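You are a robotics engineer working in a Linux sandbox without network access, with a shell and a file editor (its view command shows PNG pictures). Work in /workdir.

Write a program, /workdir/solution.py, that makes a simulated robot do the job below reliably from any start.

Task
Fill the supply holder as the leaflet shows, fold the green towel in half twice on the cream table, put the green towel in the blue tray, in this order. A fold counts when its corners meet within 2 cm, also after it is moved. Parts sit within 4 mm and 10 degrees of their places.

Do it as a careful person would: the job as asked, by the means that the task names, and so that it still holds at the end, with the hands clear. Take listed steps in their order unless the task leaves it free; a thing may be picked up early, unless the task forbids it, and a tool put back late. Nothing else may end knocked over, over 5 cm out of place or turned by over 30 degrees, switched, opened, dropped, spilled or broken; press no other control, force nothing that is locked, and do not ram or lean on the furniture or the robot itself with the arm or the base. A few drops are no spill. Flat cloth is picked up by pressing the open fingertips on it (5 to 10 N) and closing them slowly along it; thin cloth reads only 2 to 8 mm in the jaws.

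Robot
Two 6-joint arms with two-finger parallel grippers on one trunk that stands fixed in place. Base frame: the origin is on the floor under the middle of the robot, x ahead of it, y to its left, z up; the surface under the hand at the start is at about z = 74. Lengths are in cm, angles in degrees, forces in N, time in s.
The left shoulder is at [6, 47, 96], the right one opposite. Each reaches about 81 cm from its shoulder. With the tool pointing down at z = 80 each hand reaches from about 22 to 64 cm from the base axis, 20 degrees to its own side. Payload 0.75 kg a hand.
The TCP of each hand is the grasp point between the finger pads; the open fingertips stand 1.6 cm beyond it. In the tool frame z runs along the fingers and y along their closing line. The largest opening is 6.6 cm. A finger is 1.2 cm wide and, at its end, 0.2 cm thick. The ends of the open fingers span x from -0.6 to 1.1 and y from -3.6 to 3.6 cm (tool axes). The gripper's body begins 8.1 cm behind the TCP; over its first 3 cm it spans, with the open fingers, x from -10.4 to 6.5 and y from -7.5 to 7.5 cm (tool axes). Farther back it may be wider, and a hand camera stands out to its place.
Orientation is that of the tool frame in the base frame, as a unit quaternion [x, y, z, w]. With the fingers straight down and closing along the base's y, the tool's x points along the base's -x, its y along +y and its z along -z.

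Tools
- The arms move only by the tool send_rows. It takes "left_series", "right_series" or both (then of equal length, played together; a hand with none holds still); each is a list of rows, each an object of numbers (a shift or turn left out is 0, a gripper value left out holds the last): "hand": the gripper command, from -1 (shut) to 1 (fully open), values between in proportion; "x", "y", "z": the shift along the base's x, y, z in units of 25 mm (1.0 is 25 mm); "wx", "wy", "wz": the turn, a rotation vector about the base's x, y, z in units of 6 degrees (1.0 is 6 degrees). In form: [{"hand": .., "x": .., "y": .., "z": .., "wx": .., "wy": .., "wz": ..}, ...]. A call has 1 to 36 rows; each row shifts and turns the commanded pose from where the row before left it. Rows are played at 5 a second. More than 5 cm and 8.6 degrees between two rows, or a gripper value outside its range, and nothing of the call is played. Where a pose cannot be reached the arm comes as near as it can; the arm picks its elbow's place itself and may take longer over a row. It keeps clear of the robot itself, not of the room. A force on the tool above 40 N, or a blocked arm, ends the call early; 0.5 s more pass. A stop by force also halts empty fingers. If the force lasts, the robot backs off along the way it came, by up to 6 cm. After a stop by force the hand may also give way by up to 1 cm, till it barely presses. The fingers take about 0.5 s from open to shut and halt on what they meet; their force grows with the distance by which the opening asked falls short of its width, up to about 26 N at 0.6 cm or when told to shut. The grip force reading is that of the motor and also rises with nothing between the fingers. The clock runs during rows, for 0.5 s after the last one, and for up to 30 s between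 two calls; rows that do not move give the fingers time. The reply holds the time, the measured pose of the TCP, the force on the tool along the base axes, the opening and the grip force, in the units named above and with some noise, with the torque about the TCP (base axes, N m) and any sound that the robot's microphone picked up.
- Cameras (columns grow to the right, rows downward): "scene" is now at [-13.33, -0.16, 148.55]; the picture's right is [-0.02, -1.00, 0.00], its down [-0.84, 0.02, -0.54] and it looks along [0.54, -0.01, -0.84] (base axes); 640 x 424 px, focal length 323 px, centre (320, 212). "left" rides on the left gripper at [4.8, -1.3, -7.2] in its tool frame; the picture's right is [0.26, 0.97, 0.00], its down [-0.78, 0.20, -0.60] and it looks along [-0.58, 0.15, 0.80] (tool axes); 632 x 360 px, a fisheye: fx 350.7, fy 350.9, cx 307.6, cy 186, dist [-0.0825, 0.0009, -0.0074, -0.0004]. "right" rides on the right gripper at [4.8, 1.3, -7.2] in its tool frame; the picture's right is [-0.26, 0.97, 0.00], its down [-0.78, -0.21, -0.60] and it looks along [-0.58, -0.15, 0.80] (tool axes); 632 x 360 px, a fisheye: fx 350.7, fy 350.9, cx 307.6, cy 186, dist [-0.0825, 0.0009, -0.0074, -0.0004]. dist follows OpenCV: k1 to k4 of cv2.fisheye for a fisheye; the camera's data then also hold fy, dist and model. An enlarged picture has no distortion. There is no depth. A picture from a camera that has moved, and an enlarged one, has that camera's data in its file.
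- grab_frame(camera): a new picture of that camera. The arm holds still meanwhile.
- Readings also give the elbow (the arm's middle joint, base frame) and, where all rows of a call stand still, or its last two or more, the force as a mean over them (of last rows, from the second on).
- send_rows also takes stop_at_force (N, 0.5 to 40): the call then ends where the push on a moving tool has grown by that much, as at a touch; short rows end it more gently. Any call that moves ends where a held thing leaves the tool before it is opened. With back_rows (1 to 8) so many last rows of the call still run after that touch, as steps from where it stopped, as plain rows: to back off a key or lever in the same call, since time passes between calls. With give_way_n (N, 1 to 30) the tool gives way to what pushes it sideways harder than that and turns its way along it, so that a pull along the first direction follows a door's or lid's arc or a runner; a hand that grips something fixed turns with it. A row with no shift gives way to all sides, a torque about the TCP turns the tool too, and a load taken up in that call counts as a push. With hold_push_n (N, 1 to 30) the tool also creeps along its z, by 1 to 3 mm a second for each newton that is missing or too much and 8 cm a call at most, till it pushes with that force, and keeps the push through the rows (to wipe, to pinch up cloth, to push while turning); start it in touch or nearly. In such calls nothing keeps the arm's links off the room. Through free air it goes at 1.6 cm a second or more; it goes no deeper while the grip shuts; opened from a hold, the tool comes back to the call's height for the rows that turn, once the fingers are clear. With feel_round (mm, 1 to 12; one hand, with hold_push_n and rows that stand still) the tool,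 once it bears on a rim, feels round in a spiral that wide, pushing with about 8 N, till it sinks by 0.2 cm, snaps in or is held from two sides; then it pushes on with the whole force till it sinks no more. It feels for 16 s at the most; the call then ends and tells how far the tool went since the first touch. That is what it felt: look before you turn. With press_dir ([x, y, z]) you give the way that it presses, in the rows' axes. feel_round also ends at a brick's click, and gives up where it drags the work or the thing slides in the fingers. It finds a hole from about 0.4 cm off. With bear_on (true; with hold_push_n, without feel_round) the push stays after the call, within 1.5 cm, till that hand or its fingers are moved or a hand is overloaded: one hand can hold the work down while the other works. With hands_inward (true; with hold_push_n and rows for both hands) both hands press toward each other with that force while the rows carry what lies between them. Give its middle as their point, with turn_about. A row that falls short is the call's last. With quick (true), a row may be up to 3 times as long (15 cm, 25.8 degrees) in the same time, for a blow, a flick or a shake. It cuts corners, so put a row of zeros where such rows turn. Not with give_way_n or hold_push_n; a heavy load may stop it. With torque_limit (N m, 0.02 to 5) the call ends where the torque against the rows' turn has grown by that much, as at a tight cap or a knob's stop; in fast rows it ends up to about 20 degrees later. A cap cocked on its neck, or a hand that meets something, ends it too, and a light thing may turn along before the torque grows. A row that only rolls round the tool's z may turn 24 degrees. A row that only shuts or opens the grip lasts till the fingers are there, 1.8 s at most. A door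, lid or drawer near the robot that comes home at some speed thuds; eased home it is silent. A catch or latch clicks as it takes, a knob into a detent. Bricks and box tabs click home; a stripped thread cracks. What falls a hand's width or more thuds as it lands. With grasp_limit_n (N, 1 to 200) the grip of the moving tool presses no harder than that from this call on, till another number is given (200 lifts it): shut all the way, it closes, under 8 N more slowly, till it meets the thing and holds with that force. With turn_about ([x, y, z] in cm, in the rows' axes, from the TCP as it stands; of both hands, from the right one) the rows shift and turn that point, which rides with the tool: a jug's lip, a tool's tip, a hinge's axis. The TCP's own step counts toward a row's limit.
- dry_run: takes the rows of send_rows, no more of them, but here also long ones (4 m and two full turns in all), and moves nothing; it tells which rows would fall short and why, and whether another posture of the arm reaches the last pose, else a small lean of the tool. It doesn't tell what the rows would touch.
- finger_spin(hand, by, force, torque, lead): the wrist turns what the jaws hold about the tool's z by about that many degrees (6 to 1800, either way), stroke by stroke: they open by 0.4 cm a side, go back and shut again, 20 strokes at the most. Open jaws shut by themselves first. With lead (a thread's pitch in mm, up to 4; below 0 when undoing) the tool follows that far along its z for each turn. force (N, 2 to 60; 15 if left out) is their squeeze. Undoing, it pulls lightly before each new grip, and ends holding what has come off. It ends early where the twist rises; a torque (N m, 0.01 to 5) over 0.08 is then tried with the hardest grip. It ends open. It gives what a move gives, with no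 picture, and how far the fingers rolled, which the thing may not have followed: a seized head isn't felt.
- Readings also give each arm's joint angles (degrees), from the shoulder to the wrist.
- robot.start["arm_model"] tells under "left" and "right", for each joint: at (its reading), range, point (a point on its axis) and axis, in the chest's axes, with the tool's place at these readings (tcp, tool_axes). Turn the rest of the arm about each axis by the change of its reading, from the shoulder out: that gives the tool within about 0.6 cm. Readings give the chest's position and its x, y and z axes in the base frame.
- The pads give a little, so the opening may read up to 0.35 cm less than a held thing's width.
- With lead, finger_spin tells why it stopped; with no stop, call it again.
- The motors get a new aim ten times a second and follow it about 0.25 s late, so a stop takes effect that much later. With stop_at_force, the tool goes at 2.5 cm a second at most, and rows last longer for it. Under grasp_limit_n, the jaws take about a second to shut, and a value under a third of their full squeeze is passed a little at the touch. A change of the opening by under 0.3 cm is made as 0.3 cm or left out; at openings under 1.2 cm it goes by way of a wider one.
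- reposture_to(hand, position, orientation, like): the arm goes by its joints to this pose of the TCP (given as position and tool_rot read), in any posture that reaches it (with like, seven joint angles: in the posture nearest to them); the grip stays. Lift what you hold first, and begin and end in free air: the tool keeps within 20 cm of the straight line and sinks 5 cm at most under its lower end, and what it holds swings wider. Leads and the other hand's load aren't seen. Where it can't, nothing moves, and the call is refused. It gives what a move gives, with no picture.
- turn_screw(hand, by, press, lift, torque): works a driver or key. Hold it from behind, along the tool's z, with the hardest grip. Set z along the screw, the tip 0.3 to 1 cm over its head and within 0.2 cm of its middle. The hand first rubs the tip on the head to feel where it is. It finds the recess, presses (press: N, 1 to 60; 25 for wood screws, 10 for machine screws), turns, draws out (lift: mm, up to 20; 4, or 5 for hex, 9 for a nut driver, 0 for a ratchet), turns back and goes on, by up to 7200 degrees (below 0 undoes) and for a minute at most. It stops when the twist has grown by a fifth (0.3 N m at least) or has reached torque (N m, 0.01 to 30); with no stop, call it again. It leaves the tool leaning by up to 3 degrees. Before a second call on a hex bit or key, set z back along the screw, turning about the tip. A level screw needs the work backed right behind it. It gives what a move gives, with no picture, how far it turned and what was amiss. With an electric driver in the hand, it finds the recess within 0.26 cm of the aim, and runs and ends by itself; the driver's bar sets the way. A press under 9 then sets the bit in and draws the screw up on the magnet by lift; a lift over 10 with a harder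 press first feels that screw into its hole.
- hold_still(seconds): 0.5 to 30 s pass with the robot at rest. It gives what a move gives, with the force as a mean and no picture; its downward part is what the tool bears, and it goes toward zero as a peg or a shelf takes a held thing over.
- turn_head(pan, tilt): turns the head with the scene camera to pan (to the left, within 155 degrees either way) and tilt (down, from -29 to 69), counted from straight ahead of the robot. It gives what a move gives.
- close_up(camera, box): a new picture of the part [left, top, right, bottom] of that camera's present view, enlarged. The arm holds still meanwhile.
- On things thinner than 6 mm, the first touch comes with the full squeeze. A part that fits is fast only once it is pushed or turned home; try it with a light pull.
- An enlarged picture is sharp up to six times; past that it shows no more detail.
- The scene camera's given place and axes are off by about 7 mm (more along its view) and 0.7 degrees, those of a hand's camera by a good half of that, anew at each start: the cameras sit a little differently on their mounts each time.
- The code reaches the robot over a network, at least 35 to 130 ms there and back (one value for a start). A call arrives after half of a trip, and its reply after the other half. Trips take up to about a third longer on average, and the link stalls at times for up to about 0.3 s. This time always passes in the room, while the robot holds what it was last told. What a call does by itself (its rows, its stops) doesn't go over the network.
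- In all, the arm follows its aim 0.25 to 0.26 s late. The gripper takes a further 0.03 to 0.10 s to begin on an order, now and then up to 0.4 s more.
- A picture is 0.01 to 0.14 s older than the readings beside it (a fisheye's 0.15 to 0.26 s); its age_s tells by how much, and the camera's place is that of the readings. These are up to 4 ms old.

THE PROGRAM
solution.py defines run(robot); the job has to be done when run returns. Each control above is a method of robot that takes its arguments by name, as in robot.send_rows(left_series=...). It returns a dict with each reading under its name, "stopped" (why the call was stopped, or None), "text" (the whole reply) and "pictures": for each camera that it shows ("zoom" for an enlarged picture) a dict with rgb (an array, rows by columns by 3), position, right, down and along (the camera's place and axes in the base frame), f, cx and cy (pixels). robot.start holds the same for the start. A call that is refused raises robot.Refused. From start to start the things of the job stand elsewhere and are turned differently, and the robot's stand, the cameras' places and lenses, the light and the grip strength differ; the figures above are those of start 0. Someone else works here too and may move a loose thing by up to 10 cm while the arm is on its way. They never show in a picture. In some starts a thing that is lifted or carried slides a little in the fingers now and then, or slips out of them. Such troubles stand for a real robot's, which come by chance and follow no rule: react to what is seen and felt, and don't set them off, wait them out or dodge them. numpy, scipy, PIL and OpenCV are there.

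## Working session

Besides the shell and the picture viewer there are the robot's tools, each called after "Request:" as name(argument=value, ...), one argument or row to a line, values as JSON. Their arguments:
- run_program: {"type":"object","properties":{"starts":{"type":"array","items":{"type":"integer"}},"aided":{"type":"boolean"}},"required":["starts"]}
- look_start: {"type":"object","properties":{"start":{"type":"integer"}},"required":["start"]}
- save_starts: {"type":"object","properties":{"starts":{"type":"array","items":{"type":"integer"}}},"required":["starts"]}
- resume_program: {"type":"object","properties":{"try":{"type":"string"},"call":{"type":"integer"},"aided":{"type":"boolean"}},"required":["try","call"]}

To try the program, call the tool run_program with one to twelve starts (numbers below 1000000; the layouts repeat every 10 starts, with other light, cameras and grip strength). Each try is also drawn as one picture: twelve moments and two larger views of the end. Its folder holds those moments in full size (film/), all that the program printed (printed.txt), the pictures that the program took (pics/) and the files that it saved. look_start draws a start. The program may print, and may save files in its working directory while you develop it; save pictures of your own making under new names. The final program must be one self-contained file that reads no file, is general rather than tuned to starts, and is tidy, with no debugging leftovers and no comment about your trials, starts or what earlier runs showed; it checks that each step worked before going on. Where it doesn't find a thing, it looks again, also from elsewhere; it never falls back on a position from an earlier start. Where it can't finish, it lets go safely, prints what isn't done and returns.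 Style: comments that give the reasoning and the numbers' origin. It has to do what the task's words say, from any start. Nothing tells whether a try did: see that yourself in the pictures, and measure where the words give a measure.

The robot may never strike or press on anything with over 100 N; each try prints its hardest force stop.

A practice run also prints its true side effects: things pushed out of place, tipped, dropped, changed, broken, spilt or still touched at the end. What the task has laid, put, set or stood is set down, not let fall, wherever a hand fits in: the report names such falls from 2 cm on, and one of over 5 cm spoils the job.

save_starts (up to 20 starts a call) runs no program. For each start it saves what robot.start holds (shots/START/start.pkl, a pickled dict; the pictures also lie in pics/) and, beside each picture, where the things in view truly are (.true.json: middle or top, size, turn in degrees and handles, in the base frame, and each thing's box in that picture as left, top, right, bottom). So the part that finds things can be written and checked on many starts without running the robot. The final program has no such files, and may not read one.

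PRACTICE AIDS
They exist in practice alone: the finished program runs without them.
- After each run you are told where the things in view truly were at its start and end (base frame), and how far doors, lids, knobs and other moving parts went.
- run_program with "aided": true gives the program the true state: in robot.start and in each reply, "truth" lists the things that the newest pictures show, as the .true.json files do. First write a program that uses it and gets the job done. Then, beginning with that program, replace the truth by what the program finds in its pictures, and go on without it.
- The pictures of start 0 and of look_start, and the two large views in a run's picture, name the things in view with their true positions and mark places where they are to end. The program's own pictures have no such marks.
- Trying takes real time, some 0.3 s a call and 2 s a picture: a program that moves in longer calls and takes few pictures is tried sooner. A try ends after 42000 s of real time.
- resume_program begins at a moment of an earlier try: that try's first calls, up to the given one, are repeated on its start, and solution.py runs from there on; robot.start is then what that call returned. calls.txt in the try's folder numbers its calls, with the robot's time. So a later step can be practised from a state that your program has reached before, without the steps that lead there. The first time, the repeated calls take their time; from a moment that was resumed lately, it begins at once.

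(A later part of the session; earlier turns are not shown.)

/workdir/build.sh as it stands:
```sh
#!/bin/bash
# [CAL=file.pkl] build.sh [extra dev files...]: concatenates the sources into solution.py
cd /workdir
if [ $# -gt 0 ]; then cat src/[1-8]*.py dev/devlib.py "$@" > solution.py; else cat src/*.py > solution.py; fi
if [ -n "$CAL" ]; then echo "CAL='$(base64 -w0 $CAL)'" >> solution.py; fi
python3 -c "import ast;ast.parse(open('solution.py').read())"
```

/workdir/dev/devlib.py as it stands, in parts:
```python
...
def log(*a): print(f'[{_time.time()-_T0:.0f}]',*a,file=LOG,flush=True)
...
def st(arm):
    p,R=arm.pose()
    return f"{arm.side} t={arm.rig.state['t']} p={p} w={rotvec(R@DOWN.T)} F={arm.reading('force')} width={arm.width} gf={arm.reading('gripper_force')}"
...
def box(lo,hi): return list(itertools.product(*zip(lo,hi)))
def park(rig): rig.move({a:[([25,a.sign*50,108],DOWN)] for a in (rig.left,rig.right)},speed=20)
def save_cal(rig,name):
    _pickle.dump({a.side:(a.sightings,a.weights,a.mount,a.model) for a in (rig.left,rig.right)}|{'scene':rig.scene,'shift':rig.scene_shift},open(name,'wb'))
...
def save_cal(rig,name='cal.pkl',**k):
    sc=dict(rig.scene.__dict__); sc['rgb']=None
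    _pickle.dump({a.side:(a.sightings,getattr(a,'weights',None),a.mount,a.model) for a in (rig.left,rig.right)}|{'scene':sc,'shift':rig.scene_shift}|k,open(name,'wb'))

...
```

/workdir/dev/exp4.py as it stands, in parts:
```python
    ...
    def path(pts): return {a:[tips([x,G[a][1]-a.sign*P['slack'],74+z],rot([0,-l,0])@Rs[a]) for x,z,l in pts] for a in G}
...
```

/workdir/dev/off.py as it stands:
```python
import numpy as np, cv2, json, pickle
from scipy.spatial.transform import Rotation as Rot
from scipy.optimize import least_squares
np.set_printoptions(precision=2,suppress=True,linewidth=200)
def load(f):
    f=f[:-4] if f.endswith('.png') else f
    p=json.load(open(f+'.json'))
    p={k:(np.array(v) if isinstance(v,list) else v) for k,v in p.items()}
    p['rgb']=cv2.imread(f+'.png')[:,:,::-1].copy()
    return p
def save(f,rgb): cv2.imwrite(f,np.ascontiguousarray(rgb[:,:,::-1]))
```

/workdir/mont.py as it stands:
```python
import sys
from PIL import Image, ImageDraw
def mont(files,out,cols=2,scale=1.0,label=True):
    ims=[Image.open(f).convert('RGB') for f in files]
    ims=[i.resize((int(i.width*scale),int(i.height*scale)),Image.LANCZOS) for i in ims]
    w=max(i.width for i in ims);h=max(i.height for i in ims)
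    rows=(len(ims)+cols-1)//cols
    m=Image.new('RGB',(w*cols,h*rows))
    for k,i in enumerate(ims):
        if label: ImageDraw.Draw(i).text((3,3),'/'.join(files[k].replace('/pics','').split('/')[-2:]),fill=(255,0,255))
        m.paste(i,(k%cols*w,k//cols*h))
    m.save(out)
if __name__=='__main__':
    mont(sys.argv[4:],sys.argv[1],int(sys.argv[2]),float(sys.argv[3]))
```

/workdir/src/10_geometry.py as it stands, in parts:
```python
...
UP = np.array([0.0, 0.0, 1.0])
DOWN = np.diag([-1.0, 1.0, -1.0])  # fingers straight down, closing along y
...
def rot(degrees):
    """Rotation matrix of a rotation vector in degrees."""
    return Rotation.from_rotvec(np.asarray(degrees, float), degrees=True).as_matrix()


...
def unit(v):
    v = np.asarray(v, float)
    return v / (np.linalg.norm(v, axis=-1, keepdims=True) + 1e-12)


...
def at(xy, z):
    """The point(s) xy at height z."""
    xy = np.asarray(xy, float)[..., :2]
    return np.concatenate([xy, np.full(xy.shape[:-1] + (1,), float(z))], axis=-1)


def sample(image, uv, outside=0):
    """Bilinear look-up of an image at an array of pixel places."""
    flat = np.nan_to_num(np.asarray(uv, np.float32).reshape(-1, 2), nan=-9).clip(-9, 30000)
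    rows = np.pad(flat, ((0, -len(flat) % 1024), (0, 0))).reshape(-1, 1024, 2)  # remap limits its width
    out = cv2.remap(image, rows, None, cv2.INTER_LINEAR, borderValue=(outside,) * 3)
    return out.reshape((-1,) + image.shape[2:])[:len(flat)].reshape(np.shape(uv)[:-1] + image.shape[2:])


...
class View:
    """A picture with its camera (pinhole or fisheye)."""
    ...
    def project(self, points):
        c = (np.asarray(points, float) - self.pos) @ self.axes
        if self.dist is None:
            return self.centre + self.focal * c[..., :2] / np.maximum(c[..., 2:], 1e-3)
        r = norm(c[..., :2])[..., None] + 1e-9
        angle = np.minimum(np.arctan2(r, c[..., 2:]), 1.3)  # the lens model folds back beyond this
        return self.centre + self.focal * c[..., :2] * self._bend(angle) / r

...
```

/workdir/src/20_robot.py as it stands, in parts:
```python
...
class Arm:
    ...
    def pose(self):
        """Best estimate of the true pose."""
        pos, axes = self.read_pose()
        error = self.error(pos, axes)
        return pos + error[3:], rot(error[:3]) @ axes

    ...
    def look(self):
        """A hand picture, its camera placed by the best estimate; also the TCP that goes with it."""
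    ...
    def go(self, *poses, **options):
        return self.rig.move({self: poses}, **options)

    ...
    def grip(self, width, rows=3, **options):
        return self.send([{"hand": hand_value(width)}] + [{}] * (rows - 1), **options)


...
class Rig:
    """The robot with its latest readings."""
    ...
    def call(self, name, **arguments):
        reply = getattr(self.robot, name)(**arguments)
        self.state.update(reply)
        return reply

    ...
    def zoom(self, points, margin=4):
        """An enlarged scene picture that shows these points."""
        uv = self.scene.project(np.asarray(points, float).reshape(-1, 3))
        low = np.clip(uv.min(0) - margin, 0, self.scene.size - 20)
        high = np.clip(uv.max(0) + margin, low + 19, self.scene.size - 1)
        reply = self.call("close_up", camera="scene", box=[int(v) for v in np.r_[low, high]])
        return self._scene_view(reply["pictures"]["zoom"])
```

Request:
run_program(
  starts=[100,101,102,103,104,105,106,107,108,109,110,111],
  aided=true,
)

```text
start 100: the program ran to its end; ended at 6 s after 6 calls; force stops 0; side effects: none; picture: runs/023_start100/film.png
truly, at the start (base frame, cm): green wire spool middle [43.4, 43.1, 75.5], turned -92.0 degrees; red wire spool middle [40.3, 54.5, 75.5], turned -176.0 degrees; black wire spool middle [36.3, 27.5, 75.5], turned -26.0 degrees; glue bottle middle [49.8, 50.3, 77.9], turned -51.0 degrees; blue fuse jar middle [36.3, 34.7, 76.1], turned -118.0 degrees; yellow grease pot middle [34.6, 42.6, 75.6], turned 12.0 degrees; green towel middle [42.1, 2.2, 74.1], its own corners [[26.1, 21.8, 74.1], [29.5, -18.2, 74.1], [57.2, -16.9, 74.1], [53.8, 23.0, 74.1]], 100% lying open; cream table top [60.0, 1.5, 74.0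], turned -90.0 degrees; towel tray top [45.0, -33.0, 74.4], turned -90.0 degrees; blue tray middle [45.0, -33.0, 75.7], turned -90.0 degrees; leaflet middle [75.4, 29.7, 87.3], turned -102.0 degrees
truly, at the end (base frame, cm): green wire spool middle [43.4, 43.1, 75.5], turned -92.0 degrees; red wire spool middle [40.3, 54.5, 75.5], turned -176.0 degrees; black wire spool middle [36.3, 27.5, 75.5], turned -26.0 degrees; glue bottle middle [49.8, 50.3, 77.9], turned -51.0 degrees; blue fuse jar middle [36.3, 34.7, 76.1], turned -118.0 degrees; yellow grease pot middle [34.6, 42.6, 75.6], turned 12.0 degrees; green towel middle [42.1, 2.2, 74.1], its own corners [[26.1, 21.8, 74.1], [29.5, -18.2, 74.1], [57.2, -16.9, 74.1], [53.8, 23.0, 74.1]], 100% lying open; cream table top [60.0, 1.5, 74.0], turned -90.0 degrees; towel tray top [45.0, -33.0, 74.4], turned -90.0 degrees; blue tray middle [45.0, -33.0, 75.7], turned -90.0 degrees

start 101: the program ran to its end; ended at 6 s after 6 calls; force stops 0; side effects: none; picture: runs/023_start101/film.png
truly, at the start (base frame, cm): green wire spool middle [42.2, 47.9, 75.5], turned -106.0 degrees; red wire spool middle [43.5, 39.5, 75.5], turned 169.0 degrees; black wire spool middle [41.1, 29.8, 75.5], turned 156.0 degrees; glue bottle middle [32.7, 34.9, 77.9], turned -107.0 degrees; blue fuse jar middle [29.2, 43.0, 76.1], turned 176.0 degrees; yellow grease pot middle [32.2, 53.2, 75.6], turned 138.0 degrees; green towel middle [50.4, 0.6, 74.1], its own corners [[35.0, 20.6, 74.1], [37.2, -19.4, 74.1], [64.9, -19.0, 74.1], [62.7, 21.1, 74.1]], 100% lying open; cream table top [60.0, 1.5, 74.0], turned -90.0 degrees; towel tray top [45.0, -33.0, 74.4], turned -90.0 degrees; leaflet middle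 [76.0, 32.2, 87.3], turned -95.0 degrees; blue tray middle [45.0, -33.0, 75.7], turned -90.0 degrees
truly, at the end (base frame, cm): green wire spool middle [42.2, 47.9, 75.5], turned -106.0 degrees; red wire spool middle [43.5, 39.5, 75.5], turned 169.0 degrees; black wire spool middle [41.1, 29.8, 75.5], turned 156.0 degrees; glue bottle middle [32.7, 34.9, 77.9], turned -107.0 degrees; blue fuse jar middle [29.2, 43.0, 76.1], turned 176.0 degrees; yellow grease pot middle [32.2, 53.2, 75.6], turned 138.0 degrees; green towel middle [50.4, 0.6, 74.1], its own corners [[35.0, 20.6, 74.1], [37.2, -19.4, 74.1], [64.9, -19.0, 74.1], [62.7, 21.1, 74.1]], 100% lying open; cream table top [60.0, 1.5, 74.0], turned -90.0 degrees; towel tray top [45.0, -33.0, 74.4], turned -90.0 degrees; blue tray middle [45.0, -33.0, 75.7], turned -90.0 degrees

start 102: the program ran to its end; ended at 6 s after 6 calls; force stops 0; side effects: none; picture: runs/023_start102/film.png
truly, at the start (base frame, cm): green wire spool middle [55.9, 51.4, 75.5], turned 69.0 degrees; red wire spool middle [49.5, 28.3, 75.5], turned -66.0 degrees; black wire spool middle [38.4, 42.5, 75.5], turned -151.0 degrees; glue bottle middle [38.4, 33.8, 77.9], turned 65.0 degrees; blue fuse jar middle [33.7, 53.8, 76.1], turned 80.0 degrees; yellow grease pot middle [43.2, 53.1, 75.6], turned -28.0 degrees; green towel middle [51.9, 0.5, 74.1], its own corners [[34.6, 18.9, 74.1], [40.8, -20.8, 74.1], [68.3, -17.5, 74.1], [62.1, 22.1, 74.1]], 100% lying open; cream table top [65.0, 1.5, 74.0], turned -90.0 degrees; towel tray top [50.0, -33.0, 74.4], turned -90.0 degrees; blue tray middle [50.0, -33.0, 75.7], turned -90.0 degrees
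truly, at the end (base frame, cm): green wire spool middle [55.9, 51.4, 75.5], turned 69.0 degrees; red wire spool middle [49.5, 28.3, 75.5], turned -66.0 degrees; black wire spool middle [38.4, 42.5, 75.5], turned -151.0 degrees; glue bottle middle [38.4, 33.8, 77.9], turned 65.0 degrees; blue fuse jar middle [33.7, 53.8, 76.1], turned 80.0 degrees; yellow grease pot middle [43.2, 53.1, 75.6], turned -28.0 degrees; green towel middle [51.9, 0.5, 74.1], its own corners [[34.6, 18.9, 74.1], [40.8, -20.8, 74.1], [68.3, -17.5, 74.1], [62.1, 22.1, 74.1]], 100% lying open; cream table top [65.0, 1.5, 74.0], turned -90.0 degrees; towel tray top [50.0, -33.0, 74.4], turned -90.0 degrees

start 103: the program ran to its end; ended at 6 s after 6 calls; force stops 0; side effects: none; picture: runs/023_start103/film.png
truly, at the start (base frame, cm): green wire spool middle [32.6, 54.3, 75.5], turned -175.0 degrees; red wire spool middle [37.7, 35.2, 75.5], turned -91.0 degrees; black wire spool middle [39.2, 27.9, 75.5], turned 89.0 degrees; glue bottle middle [47.2, 51.1, 77.9], turned -42.0 degrees; blue fuse jar middle [44.4, 42.1, 76.1], turned -132.0 degrees; yellow grease pot middle [30.3, 42.2, 75.6], turned -99.0 degrees; green towel middle [46.2, -1.3, 74.1], its own corners [[30.3, 18.4, 74.1], [33.5, -21.6, 74.1], [61.2, -20.5, 74.1], [58.0, 19.5, 74.1]], 100% lying open; cream table top [60.0, 1.5, 74.0], turned -90.0 degrees; towel tray top [45.0, -33.0, 74.4], turned -90.0 degrees; blue tray middle [45.0, -33.0, 75.7], turned -90.0 degrees; leaflet middle [75.7, 21.2, 87.3], turned -91.0 degrees
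truly, at the end (base frame, cm): green wire spool middle [32.6, 54.3, 75.5], turned -175.0 degrees; red wire spool middle [37.7, 35.2, 75.5], turned -91.0 degrees; black wire spool middle [39.2, 27.9, 75.5], turned 89.0 degrees; glue bottle middle [47.2, 51.1, 77.9], turned -42.0 degrees; blue fuse jar middle [44.4, 42.1, 76.1], turned -132.0 degrees; yellow grease pot middle [30.3, 42.2, 75.6], turned -99.0 degrees; green towel middle [46.2, -1.3, 74.1], its own corners [[30.3, 18.4, 74.1], [33.5, -21.6, 74.1], [61.2, -20.5, 74.1], [58.0, 19.5, 74.1]], 100% lying open; cream table top [60.0, 1.5, 74.0], turned -90.0 degrees; towel tray top [45.0, -33.0, 74.4], turned -90.0 degrees; blue tray middle [45.0, -33.0, 75.7], turned -90.0 degrees

start 104: the program ran to its end; ended at 6 s after 6 calls; force stops 0; side effects: none; picture: runs/023_start104/film.png
truly, at the start (base frame, cm): green wire spool middle [44.1, 29.9, 75.5], turned 84.0 degrees; red wire spool middle [34.8, 27.6, 75.5], turned 148.0 degrees; black wire spool middle [34.0, 43.8, 75.5], turned 72.0 degrees; glue bottle middle [42.9, 53.7, 77.9], turned -149.0 degrees; blue fuse jar middle [55.1, 51.4, 76.1], turned 86.0 degrees; yellow grease pot middle [30.4, 36.1, 75.6], turned 148.0 degrees; green towel middle [47.6, -1.1, 74.1], its own corners [[31.8, 18.6, 74.1], [34.8, -21.4, 74.1], [62.5, -20.4, 74.1], [59.5, 19.6, 74.1]], 100% lying open; cream table top [60.0, 1.5, 74.0], turned -90.0 degrees; towel tray top [45.0, -33.0, 74.4], turned -90.0 degrees; blue tray middle [45.0, -33.0, 75.7], turned -90.0 degrees
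truly, at the end (base frame, cm): green wire spool middle [44.1, 29.9, 75.5], turned 84.0 degrees; red wire spool middle [34.8, 27.6, 75.5], turned 148.0 degrees; black wire spool middle [34.0, 43.8, 75.5], turned 72.0 degrees; glue bottle middle [42.9, 53.7, 77.9], turned -149.0 degrees; blue fuse jar middle [55.1, 51.4, 76.1], turned 86.0 degrees; yellow grease pot middle [30.4, 36.1, 75.6], turned 148.0 degrees; green towel middle [47.6, -1.1, 74.1], its own corners [[31.8, 18.6, 74.1], [34.8, -21.4, 74.1], [62.5, -20.4, 74.1], [59.5, 19.6, 74.1]], 100% lying open; cream table top [60.0, 1.5, 74.0], turned -90.0 degrees; towel tray top [45.0, -33.0, 74.4], turned -90.0 degrees; blue tray middle [45.0, -33.0, 75.7], turned -90.0 degrees

start 105: the program ran to its end; ended at 6 s after 6 calls; force stops 0; side effects: none; picture: runs/023_start105/film.png
truly, at the start (base frame, cm): green wire spool middle [48.8, 53.8, 75.5], turned -96.0 degrees; red wire spool middle [43.6, 30.4, 75.5], turned 112.0 degrees; black wire spool middle [36.6, 29.2, 75.5], turned -179.0 degrees; glue bottle middle [39.0, 47.2, 77.9], turned -130.0 degrees; blue fuse jar middle [27.7, 30.0, 76.1], turned -71.0 degrees; yellow grease pot middle [38.2, 39.0, 75.6], turned 31.0 degrees; green towel middle [50.7, 0.0, 74.1], its own corners [[35.8, 20.4, 74.1], [37.0, -19.7, 74.1], [64.7, -19.9, 74.1], [63.5, 20.2, 74.1]], 100% lying open; cream table top [60.0, 1.5, 74.0], turned -90.0 degrees; towel tray top [45.0, -33.0, 74.4], turned -90.0 degrees; blue tray middle [45.0, -33.0, 75.7], turned -90.0 degrees; leaflet middle [80.8, 35.4, 87.3], turned -95.0 degrees
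truly, at the end (base frame, cm): green wire spool middle [48.8, 53.8, 75.5], turned -96.0 degrees; red wire spool middle [43.6, 30.4, 75.5], turned 112.0 degrees; black wire spool middle [36.6, 29.2, 75.5], turned -179.0 degrees; glue bottle middle [39.0, 47.2, 77.9], turned -130.0 degrees; blue fuse jar middle [27.7, 30.0, 76.1], turned -71.0 degrees; yellow grease pot middle [38.2, 39.0, 75.6], turned 31.0 degrees; green towel middle [50.7, 0.0, 74.1], its own corners [[35.8, 20.4, 74.1], [37.0, -19.7, 74.1], [64.7, -19.9, 74.1], [63.5, 20.2, 74.1]], 100% lying open; cream table top [60.0, 1.5, 74.0], turned -90.0 degrees; towel tray top [45.0, -33.0, 74.4], turned -90.0 degrees; blue tray middle [45.0, -33.0, 75.7], turned -90.0 degrees

start 106: the program ran to its end; ended at 6 s after 6 calls; force stops 0; side effects: none; picture: runs/023_start106/film.png
truly, at the start (base frame, cm): green wire spool middle [37.6, 50.0, 75.5], turned 9.0 degrees; red wire spool middle [33.7, 41.1, 75.5], turned 110.0 degrees; black wire spool middle [39.0, 30.3, 75.5], turned -22.0 degrees; glue bottle middle [30.3, 33.9, 77.9], turned 122.0 degrees; blue fuse jar middle [26.6, 51.7, 76.1], turned -160.0 degrees; yellow grease pot middle [26.2, 41.6, 75.6], turned 119.0 degrees; green towel middle [43.9, 1.6, 74.1], its own corners [[30.1, 22.7, 74.1], [29.3, -17.4, 74.1], [57.0, -19.0, 74.1], [57.8, 21.1, 74.1]], 100% lying open; cream table top [55.0, 1.5, 74.0], turned -90.0 degrees; towel tray top [40.0, -33.0, 74.4], turned -90.0 degrees; blue tray middle [40.0, -33.0, 75.7], turned -90.0 degrees; leaflet middle [71.9, 22.1, 87.3], turned -93.0 degrees
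truly, at the end (base frame, cm): green wire spool middle [37.6, 50.0, 75.5], turned 9.0 degrees; red wire spool middle [33.7, 41.1, 75.5], turned 110.0 degrees; black wire spool middle [39.0, 30.3, 75.5], turned -22.0 degrees; glue bottle middle [30.3, 33.9, 77.9], turned 122.0 degrees; blue fuse jar middle [26.6, 51.7, 76.1], turned -160.0 degrees; yellow grease pot middle [26.2, 41.6, 75.6], turned 119.0 degrees; green towel middle [43.9, 1.6, 74.1], its own corners [[30.1, 22.7, 74.1], [29.3, -17.4, 74.1], [57.0, -19.0, 74.1], [57.8, 21.1, 74.1]], 100% lying open; cream table top [55.0, 1.5, 74.0], turned -90.0 degrees; towel tray top [40.0, -33.0, 74.4], turned -90.0 degrees; blue tray middle [40.0, -33.0, 75.7], turned -90.0 degrees

start 107: the program ran to its end; ended at 6 s after 6 calls; force stops 0; side effects: none; picture: runs/023_start107/film.png
truly, at the start (base frame, cm): green wire spool middle [46.6, 47.4, 75.5], turned 171.0 degrees; red wire spool middle [42.5, 29.0, 75.5], turned -100.0 degrees; black wire spool middle [51.5, 30.7, 75.5], turned -166.0 degrees; glue bottle middle [49.1, 37.0, 77.9], turned -175.0 degrees; blue fuse jar middle [42.7, 37.4, 76.1], turned 32.0 degrees; yellow grease pot middle [62.8, 51.9, 75.6], turned 32.0 degrees; green towel middle [52.9, -1.1, 74.1], its own corners [[37.3, 18.7, 74.1], [40.0, -21.3, 74.1], [67.6, -20.5, 74.1], [65.0, 19.5, 74.1]], 100% lying open; cream table top [70.0, 1.5, 74.0], turned -90.0 degrees; towel tray top [55.0, -33.0, 74.4], turned -90.0 degrees; blue tray middle [55.0, -33.0, 75.7], turned -90.0 degrees
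truly, at the end (base frame, cm): green wire spool middle [46.6, 47.4, 75.5], turned 171.0 degrees; red wire spool middle [42.5, 29.0, 75.5], turned -100.0 degrees; black wire spool middle [51.5, 30.7, 75.5], turned -166.0 degrees; glue bottle middle [49.1, 37.0, 77.9], turned -175.0 degrees; blue fuse jar middle [42.7, 37.4, 76.1], turned 32.0 degrees; yellow grease pot middle [62.8, 51.9, 75.6], turned 32.0 degrees; green towel middle [52.9, -1.1, 74.1], its own corners [[37.3, 18.7, 74.1], [40.0, -21.3, 74.1], [67.6, -20.5, 74.1], [65.0, 19.5, 74.1]], 100% lying open; cream table top [70.0, 1.5, 74.0], turned -90.0 degrees; towel tray top [55.0, -33.0, 74.4], turned -90.0 degrees

start 108: the program ran to its end; ended at 6 s after 6 calls; force stops 0; side effects: none; picture: runs/023_start108/film.png
truly, at the start (base frame, cm): green wire spool middle [39.7, 51.2, 75.5], turned 84.0 degrees; red wire spool middle [38.2, 42.1, 75.5], turned 133.0 degrees; black wire spool middle [41.4, 32.9, 75.5], turned 86.0 degrees; glue bottle middle [31.3, 30.3, 77.9], turned 83.0 degrees; blue fuse jar middle [29.2, 47.0, 76.1], turned -40.0 degrees; yellow grease pot middle [50.6, 53.5, 75.6], turned 106.0 degrees; green towel middle [48.8, 1.0, 74.1], its own corners [[30.9, 18.8, 74.1], [38.3, -20.6, 74.1], [65.7, -16.5, 74.1], [58.3, 22.9, 74.1]], 100% lying open; cream table top [60.0, 1.5, 74.0], turned -90.0 degrees; towel tray top [45.0, -33.0, 74.4], turned -90.0 degrees; leaflet middle [74.4, 31.2, 87.3], turned -90.0 degrees; blue tray middle [45.0, -33.0, 75.7], turned -90.0 degrees
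truly, at the end (base frame, cm): green wire spool middle [39.7, 51.2, 75.5], turned 84.0 degrees; red wire spool middle [38.2, 42.1, 75.5], turned 133.0 degrees; black wire spool middle [41.4, 32.9, 75.5], turned 86.0 degrees; glue bottle middle [31.3, 30.3, 77.9], turned 83.0 degrees; blue fuse jar middle [29.2, 47.0, 76.1], turned -40.0 degrees; yellow grease pot middle [50.6, 53.5, 75.6], turned 106.0 degrees; green towel middle [48.8, 1.0, 74.1], its own corners [[30.9, 18.8, 74.1], [38.3, -20.6, 74.1], [65.7, -16.5, 74.1], [58.3, 22.9, 74.1]], 100% lying open; cream table top [60.0, 1.5, 74.0], turned -90.0 degrees; towel tray top [45.0, -33.0, 74.4], turned -90.0 degrees; blue tray middle [45.0, -33.0, 75.7], turned -90.0 degrees

start 109: the program ran to its end; ended at 6 s after 6 calls; force stops 0; side effects: none; picture: runs/023_start109/film.png
truly, at the start (base frame, cm): green wire spool middle [34.6, 45.2, 75.5], turned -155.0 degrees; red wire spool middle [45.6, 41.2, 75.5], turned 103.0 degrees; black wire spool middle [43.0, 30.3, 75.5], turned 171.0 degrees; glue bottle middle [30.0, 38.4, 77.9], turned 22.0 degrees; blue fuse jar middle [39.7, 55.8, 76.1], turned 141.0 degrees; yellow grease pot middle [34.4, 28.7, 75.6], turned -28.0 degrees; green towel middle [44.9, -0.4, 74.1], its own corners [[27.9, 18.3, 74.1], [33.4, -21.4, 74.1], [60.9, -18.7, 74.1], [55.5, 21.0, 74.1]], 100% lying open; cream table top [60.0, 1.5, 74.0], turned -90.0 degrees; towel tray top [45.0, -33.0, 74.4], turned -90.0 degrees; blue tray middle [45.0, -33.0, 75.7], turned -90.0 degrees
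truly, at the end (base frame, cm): green wire spool middle [34.6, 45.2, 75.5], turned -155.0 degrees; red wire spool middle [45.6, 41.2, 75.5], turned 103.0 degrees; black wire spool middle [43.0, 30.3, 75.5], turned 171.0 degrees; glue bottle middle [30.0, 38.4, 77.9], turned 22.0 degrees; blue fuse jar middle [39.7, 55.8, 76.1], turned 141.0 degrees; yellow grease pot middle [34.4, 28.7, 75.6], turned -28.0 degrees; green towel middle [44.9, -0.4, 74.1], its own corners [[27.9, 18.3, 74.1], [33.4, -21.4, 74.1], [60.9, -18.7, 74.1], [55.5, 21.0, 74.1]], 100% lying open; cream table top [60.0, 1.5, 74.0], turned -90.0 degrees; towel tray top [45.0, -33.0, 74.4], turned -90.0 degrees; blue tray middle [45.0, -33.0, 75.7], turned -90.0 degrees

start 110: the program ran to its end; ended at 6 s after 6 calls; force stops 0; side effects: none; picture: runs/023_start110/film.png
truly, at the start (base frame, cm): green wire spool middle [43.4, 43.1, 75.5], turned -92.0 degrees; red wire spool middle [40.3, 54.5, 75.5], turned -176.0 degrees; black wire spool middle [36.3, 27.5, 75.5], turned -26.0 degrees; glue bottle middle [49.8, 50.3, 77.9], turned -51.0 degrees; blue fuse jar middle [36.3, 34.7, 76.1], turned -118.0 degrees; yellow grease pot middle [34.6, 42.6, 75.6], turned 12.0 degrees; green towel middle [42.1, 2.2, 74.1], its own corners [[26.1, 21.8, 74.1], [29.5, -18.2, 74.1], [57.2, -16.9, 74.1], [53.8, 23.0, 74.1]], 100% lying open; cream table top [60.0, 1.5, 74.0], turned -90.0 degrees; towel tray top [45.0, -33.0, 74.4], turned -90.0 degrees; blue tray middle [45.0, -33.0, 75.7], turned -90.0 degrees
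truly, at the end (base frame, cm): green wire spool middle [43.4, 43.1, 75.5], turned -92.0 degrees; red wire spool middle [40.3, 54.5, 75.5], turned -176.0 degrees; black wire spool middle [36.3, 27.5, 75.5], turned -26.0 degrees; glue bottle middle [49.8, 50.3, 77.9], turned -51.0 degrees; blue fuse jar middle [36.3, 34.7, 76.1], turned -118.0 degrees; yellow grease pot middle [34.6, 42.6, 75.6], turned 12.0 degrees; green towel middle [42.1, 2.2, 74.1], its own corners [[26.1, 21.8, 74.1], [29.5, -18.2, 74.1], [57.2, -16.9, 74.1], [53.8, 23.0, 74.1]], 100% lying open; cream table top [60.0, 1.5, 74.0], turned -90.0 degrees; towel tray top [45.0, -33.0, 74.4], turned -90.0 degrees; blue tray middle [45.0, -33.0, 75.7], turned -90.0 degrees

start 111: the program ran to its end; ended at 6 s after 6 calls; force stops 0; side effects: none; picture: runs/023_start111/film.png
truly, at the start (base frame, cm): green wire spool middle [42.2, 47.9, 75.5], turned -106.0 degrees; red wire spool middle [43.5, 39.5, 75.5], turned 169.0 degrees; black wire spool middle [41.1, 29.8, 75.5], turned 156.0 degrees; glue bottle middle [32.7, 34.9, 77.9], turned -107.0 degrees; blue fuse jar middle [29.2, 43.0, 76.1], turned 176.0 degrees; yellow grease pot middle [32.2, 53.2, 75.6], turned 138.0 degrees; green towel middle [50.4, 0.6, 74.1], its own corners [[35.0, 20.6, 74.1], [37.2, -19.4, 74.1], [64.9, -19.0, 74.1], [62.7, 21.1, 74.1]], 100% lying open; cream table top [60.0, 1.5, 74.0], turned -90.0 degrees; towel tray top [45.0, -33.0, 74.4], turned -90.0 degrees; blue tray middle [45.0, -33.0, 75.7], turned -90.0 degrees
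truly, at the end (base frame, cm): green wire spool middle [42.2, 47.9, 75.5], turned -106.0 degrees; red wire spool middle [43.5, 39.5, 75.5], turned 169.0 degrees; black wire spool middle [41.1, 29.8, 75.5], turned 156.0 degrees; glue bottle middle [32.7, 34.9, 77.9], turned -107.0 degrees; blue fuse jar middle [29.2, 43.0, 76.1], turned 176.0 degrees; yellow grease pot middle [32.2, 53.2, 75.6], turned 138.0 degrees; green towel middle [50.4, 0.6, 74.1], its own corners [[35.0, 20.6, 74.1], [37.2, -19.4, 74.1], [64.9, -19.0, 74.1], [62.7, 21.1, 74.1]], 100% lying open; cream table top [60.0, 1.5, 74.0], turned -90.0 degrees; towel tray top [45.0, -33.0, 74.4], turned -90.0 degrees; blue tray middle [45.0, -33.0, 75.7], turned -90.0 degrees
```

```bash
cd /workdir; ls runs | tail -12; ls runs/*start100/pics
```

```text
023_start100
023_start101
023_start102
023_start103
023_start104
023_start105
023_start106
023_start107
023_start108
023_start109
023_start110
023_start111
000_left.json
000_left.png
000_right.json
000_right.png
000_scene.json
000_scene.png
005_scene.json
005_scene.png
006_zoom.json
006_zoom.png
007_zoom.json
007_zoom.png
```

```bash
cd /workdir; python3 mont.py pics/a.png 3 0.8 runs/023_start10[0-8]/pics/005_scene.png; python3 mont.py pics/b.png 3 0.8 runs/023_start10[0-8]/pics/006_zoom.png; for s in 100 101 102 103 104 105 106 107 108 109; do ls runs/023_start$s/pics/*zoom.png | wc -l; done | xargs
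```

```text
2 2 2 2 2 2 2 2 2 2
```

View /workdir/pics/a.png

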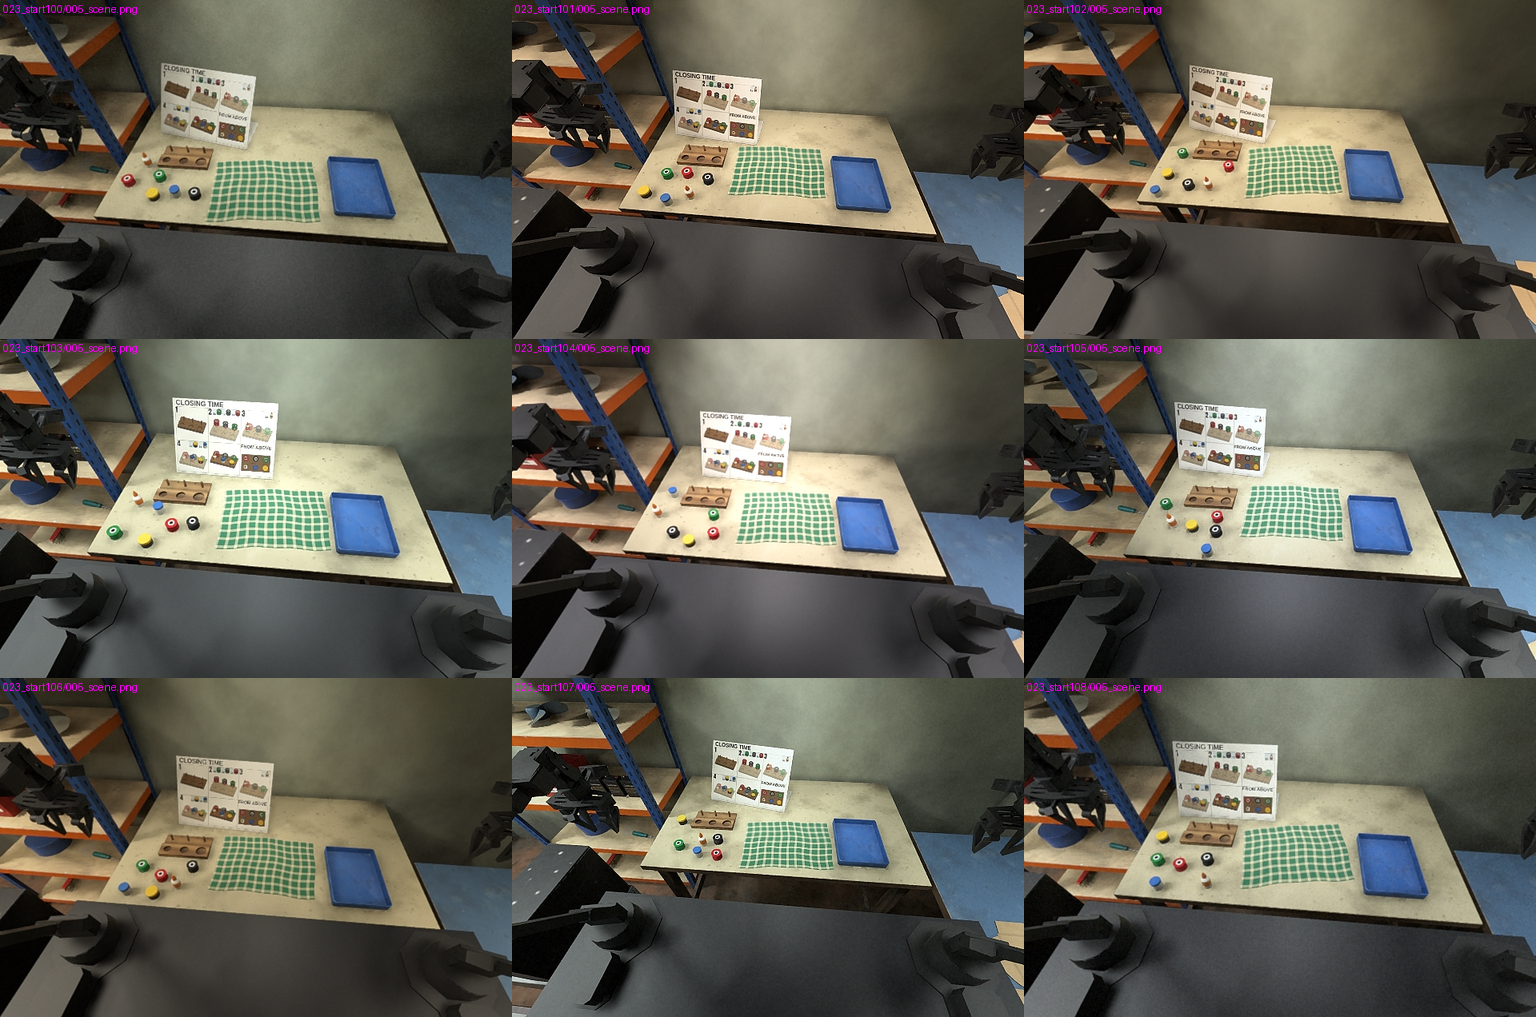

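View /workdir/pics/b.png

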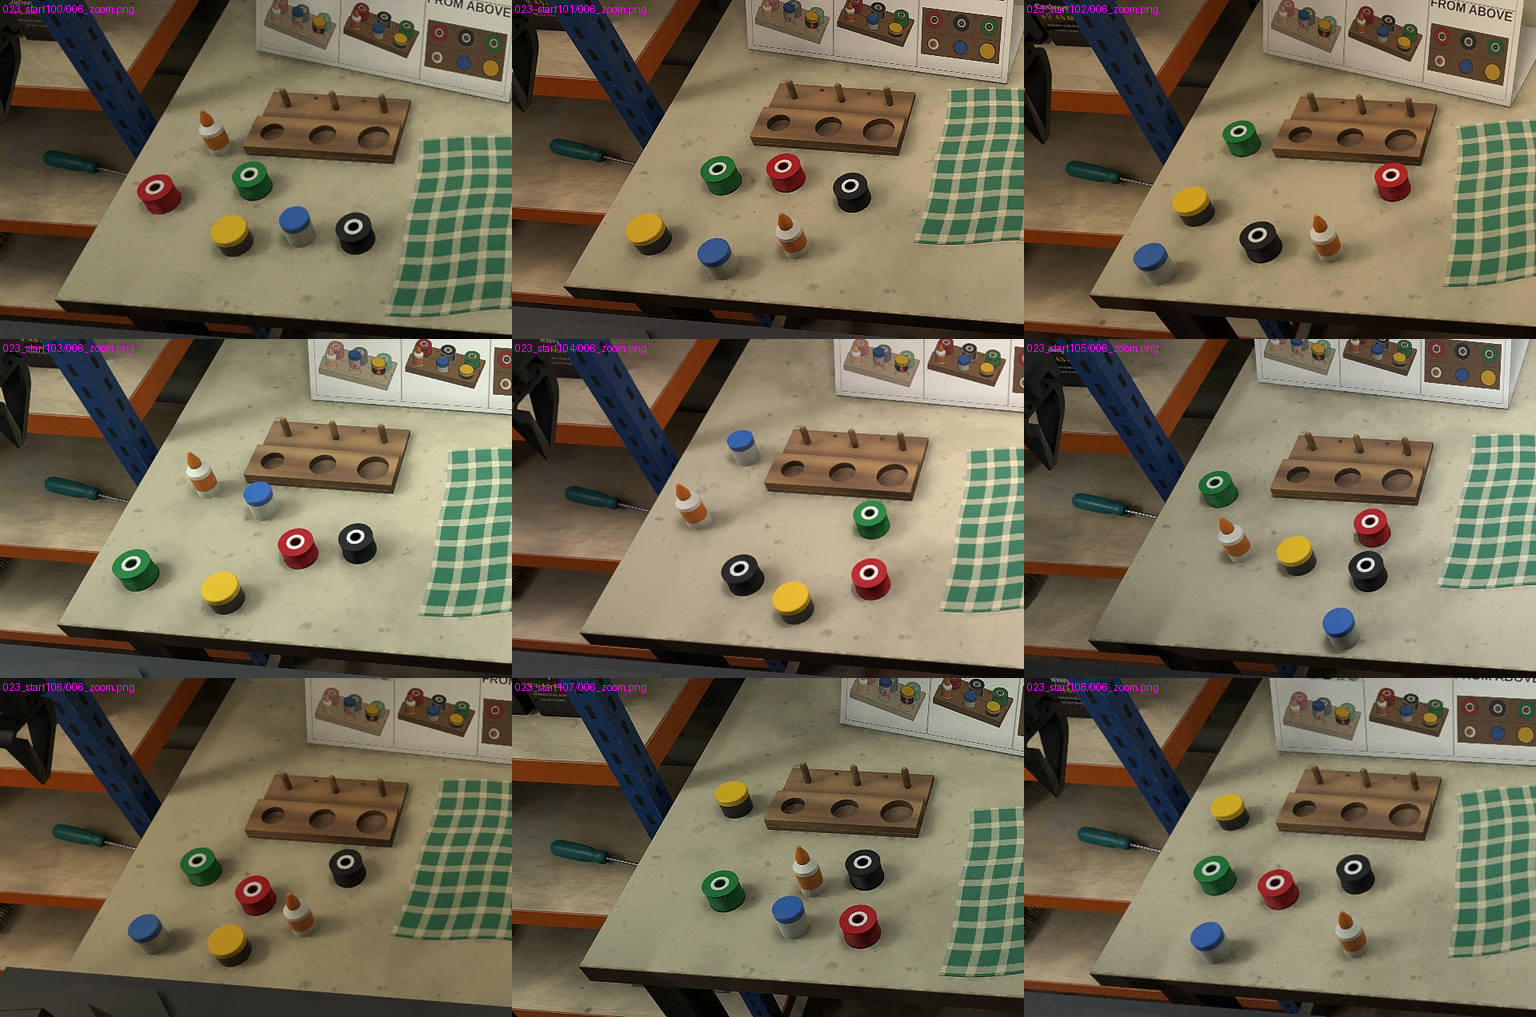

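```bash
cd /workdir
cat > dev/exp16.py <<'E'
def run(robot):
    rig=Rig(robot); c,plan,ref=calibrate(rig); save_cal(rig); A=rig.left
    park(rig)
    out=[]
    def hand_shot():
        rig.call('hold_still',seconds=0.5); p,R=A.pose(); v=rig.zoom(p+np.array(box([-11,-9,-16],[9,9,3]))@R.T); out.append((v,p,R,A.width)); log(st(A))
    # tool pointing along -y, seen from the scene camera across x and across y
    p=np.array([42,5,100.]); d=unit(p-rig.scene.pos); z=unit(np.cross(d,UP)); 
    x=-d; R=np.c_[x,np.cross(z,x),z]
    A.go(([38,25,100],DOWN),([40,15,100],rot([-45,0,0])@DOWN),(p,R)); hand_shot()
    A.grip(4.4); hand_shot()
    A.go((p,rot(z*90)@R),opening=6.6); hand_shot()
    A.go((p,R),([38,25,100],DOWN))
    V=[]
    for n in ('green wire spool','red wire spool','black wire spool','glue bottle','blue fuse jar','yellow grease pot'):
        t=next(t for t in T0 if t['name']==n); q=np.array(t['centre']); top=t['foot_top_z'][1]
        A.go((at(q,88),DOWN)); v,tcp=A.look(); V.append((n,v,tcp,A.pose()))
        A.go((at(q-[1,0,0],top+3),DOWN)); v,tcp=A.look(); V.append((n,v,tcp,A.pose()))
        A.go((at(q,88),DOWN))
    _pickle.dump(([(v.__dict__,p,R,w) for v,p,R,w in out],[(n,v.__dict__,t,p) for n,v,t,p in V]),open('data.pkl','wb'))
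_cal=calibrate
def calibrate(rig):
    global T0
    T0=rig.state['truth']; return _cal(rig)
E
./build.sh dev/exp16.py
```

```text
(no output)
```

Request:
run_program(
  starts=[101],
  aided=true,
)

```text
start 101: the program ran to its end; ended at 100 s after 82 calls; force stops 0; side effects: none; picture: runs/024_start101/film.png
truly, at the start (base frame, cm): green wire spool middle [42.2, 47.9, 75.5], turned -106.0 degrees; red wire spool middle [43.5, 39.5, 75.5], turned 169.0 degrees; black wire spool middle [41.1, 29.8, 75.5], turned 156.0 degrees; glue bottle middle [32.7, 34.9, 77.9], turned -107.0 degrees; blue fuse jar middle [29.2, 43.0, 76.1], turned 176.0 degrees; yellow grease pot middle [32.2, 53.2, 75.6], turned 138.0 degrees; green towel middle [50.4, 0.6, 74.1], its own corners [[35.0, 20.6, 74.1], [37.2, -19.4, 74.1], [64.9, -19.0, 74.1], [62.7, 21.1, 74.1]], 100% lying open; cream table top [60.0, 1.5, 74.0], turned -90.0 degrees; towel tray top [45.0, -33.0, 74.4], turned -90.0 degrees; leaflet middle [76.0, 32.2, 87.3], turned -95.0 degrees; blue tray middle [45.0, -33.0, 75.7], turned -90.0 degrees
truly, at the end (base frame, cm): green wire spool middle [42.2, 47.9, 75.5], turned -106.0 degrees; red wire spool middle [43.5, 39.5, 75.5], turned 169.0 degrees; black wire spool middle [41.1, 29.8, 75.5], turned 156.0 degrees; glue bottle middle [32.7, 34.9, 77.9], turned -107.0 degrees; blue fuse jar middle [29.2, 43.0, 76.1], turned 176.0 degrees; yellow grease pot middle [32.2, 53.2, 75.6], turned 138.0 degrees; green towel middle [50.4, 0.6, 74.1], its own corners [[35.0, 20.6, 74.1], [37.2, -19.4, 74.1], [64.9, -19.0, 74.1], [62.7, 21.1, 74.1]], 100% lying open; cream table top [60.0, 1.5, 74.0], turned -90.0 degrees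; towel tray top [45.0, -33.0, 74.4], turned -90.0 degrees; blue tray middle [45.0, -33.0, 75.7], turned -90.0 degrees; six volt battery middle [66.0, 80.0, 85.1], turned -90.0 degrees
```

```bash
cd /workdir; cat runs/024_start101/log.txt; cat > dev/lib.py <<'E'
import sys,glob,pickle,json,time
sys.path.insert(0,'/workdir/dev')
from off import load,save
for _f in sorted(glob.glob('/workdir/src/[1-8]*.py')): exec(compile(open(_f).read(),_f,'exec'))
np.set_printoptions(precision=2,suppress=True,linewidth=200)
def mkview(d):
    v=View.__new__(View); v.__dict__.update(d); return v
def grid(ims,cols,f='/workdir/pics/a.png',scale=1):
    h=max(i.shape[0] for i in ims);w=max(i.shape[1] for i in ims)
    ims=[np.dstack([i]*3) if i.ndim==2 else i for i in ims]
    ims=[cv2.copyMakeBorder(i.astype('u1'),0,h-i.shape[0],0,w-i.shape[1],0) for i in ims]
    ims+=[ims[0]*0]*(-len(ims)%cols)
    m=np.vstack([np.hstack(ims[i:i+cols]) for i in range(0,len(ims),cols)])
    save(f,cv2.resize(m,None,fx=scale,fy=scale,interpolation=cv2.INTER_AREA))
def dots(im,uv,col=(0,255,255),r=0.7):
    for a in np.asarray(uv).reshape(-1,2):
        if np.all(np.abs(a)<5000): cv2.circle(im,(int(a[0]*16),int(a[1]*16)),int(r*16),col,-1,cv2.LINE_AA,4)
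    return im
E
python3 - <<'E'
exec(open('/workdir/dev/lib.py').read())
H,V=pickle.load(open('runs/024_start101/data.pkl','rb'))
ims=[]
for k,(d,p,R,w) in enumerate(H):
    v=mkview(d); ax=1 if k<2 else 0
    a,z=np.meshgrid(np.arange(-12,12,.05),np.arange(-16,4,.05))
    P=p+a[...,None]*R[:,ax]+z[...,None]*R[:,2]
    im=(255*(sample(v.rgb,v.project(P))/255.)**0.55).astype('u1')
    for g in range(-12,12,2): im[:,(g+12)*20]=(255,0,0) if g else (255,255,0)
    for g in range(-16,4,2): im[(g+16)*20]=(255,0,0) if g else (255,255,0)
    ims.append(im)
grid(ims,3)
grid([d['rgb'] for n,d,t,p in V],4,'pics/b.png',0.65)
E
```

```text
[28] mount True [-0.17  0.25  0.06]
[34] left 0.96783733 [ 2.08 -0.47 -4.34  0.55  1.04  0.33]
[50] left 0.9729751 [-0.19 -0.56 -0.33  0.26  0.16 -0.17]
[62] left 0.9661886 [-0.04  0.16  0.13  0.07  0.1  -0.07]
[83] mount False [0. 0. 0.]
[90] right 0.98623204 [ 0.12 -2.36  0.93  1.07  1.11 -0.52]
[105] right 0.98847294 [ 0.   -0.18 -0.2   0.24  0.32  0.1 ]
[115] right 0.9837266 [-0.    0.01  0.08 -0.07 -0.03 -0.03]
[143] left t=50.1 p=[ 42.39   5.26 100.05] w=[-85.51  28.13  37.68] F=[0.6, -1.0, 1.1] width=6.59 gf=0.0
[152] left t=52.5 p=[42.35  5.33 99.96] w=[-85.58  28.29  38.23] F=[1.2, -0.3, 2.0] width=4.41 gf=0.1
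[166] left t=57.3 p=[41.77  5.12 99.63] w=[-81.52 -38.61 -34.03] F=[-2.4, 2.0, 1.2] width=6.59 gf=0.1
```

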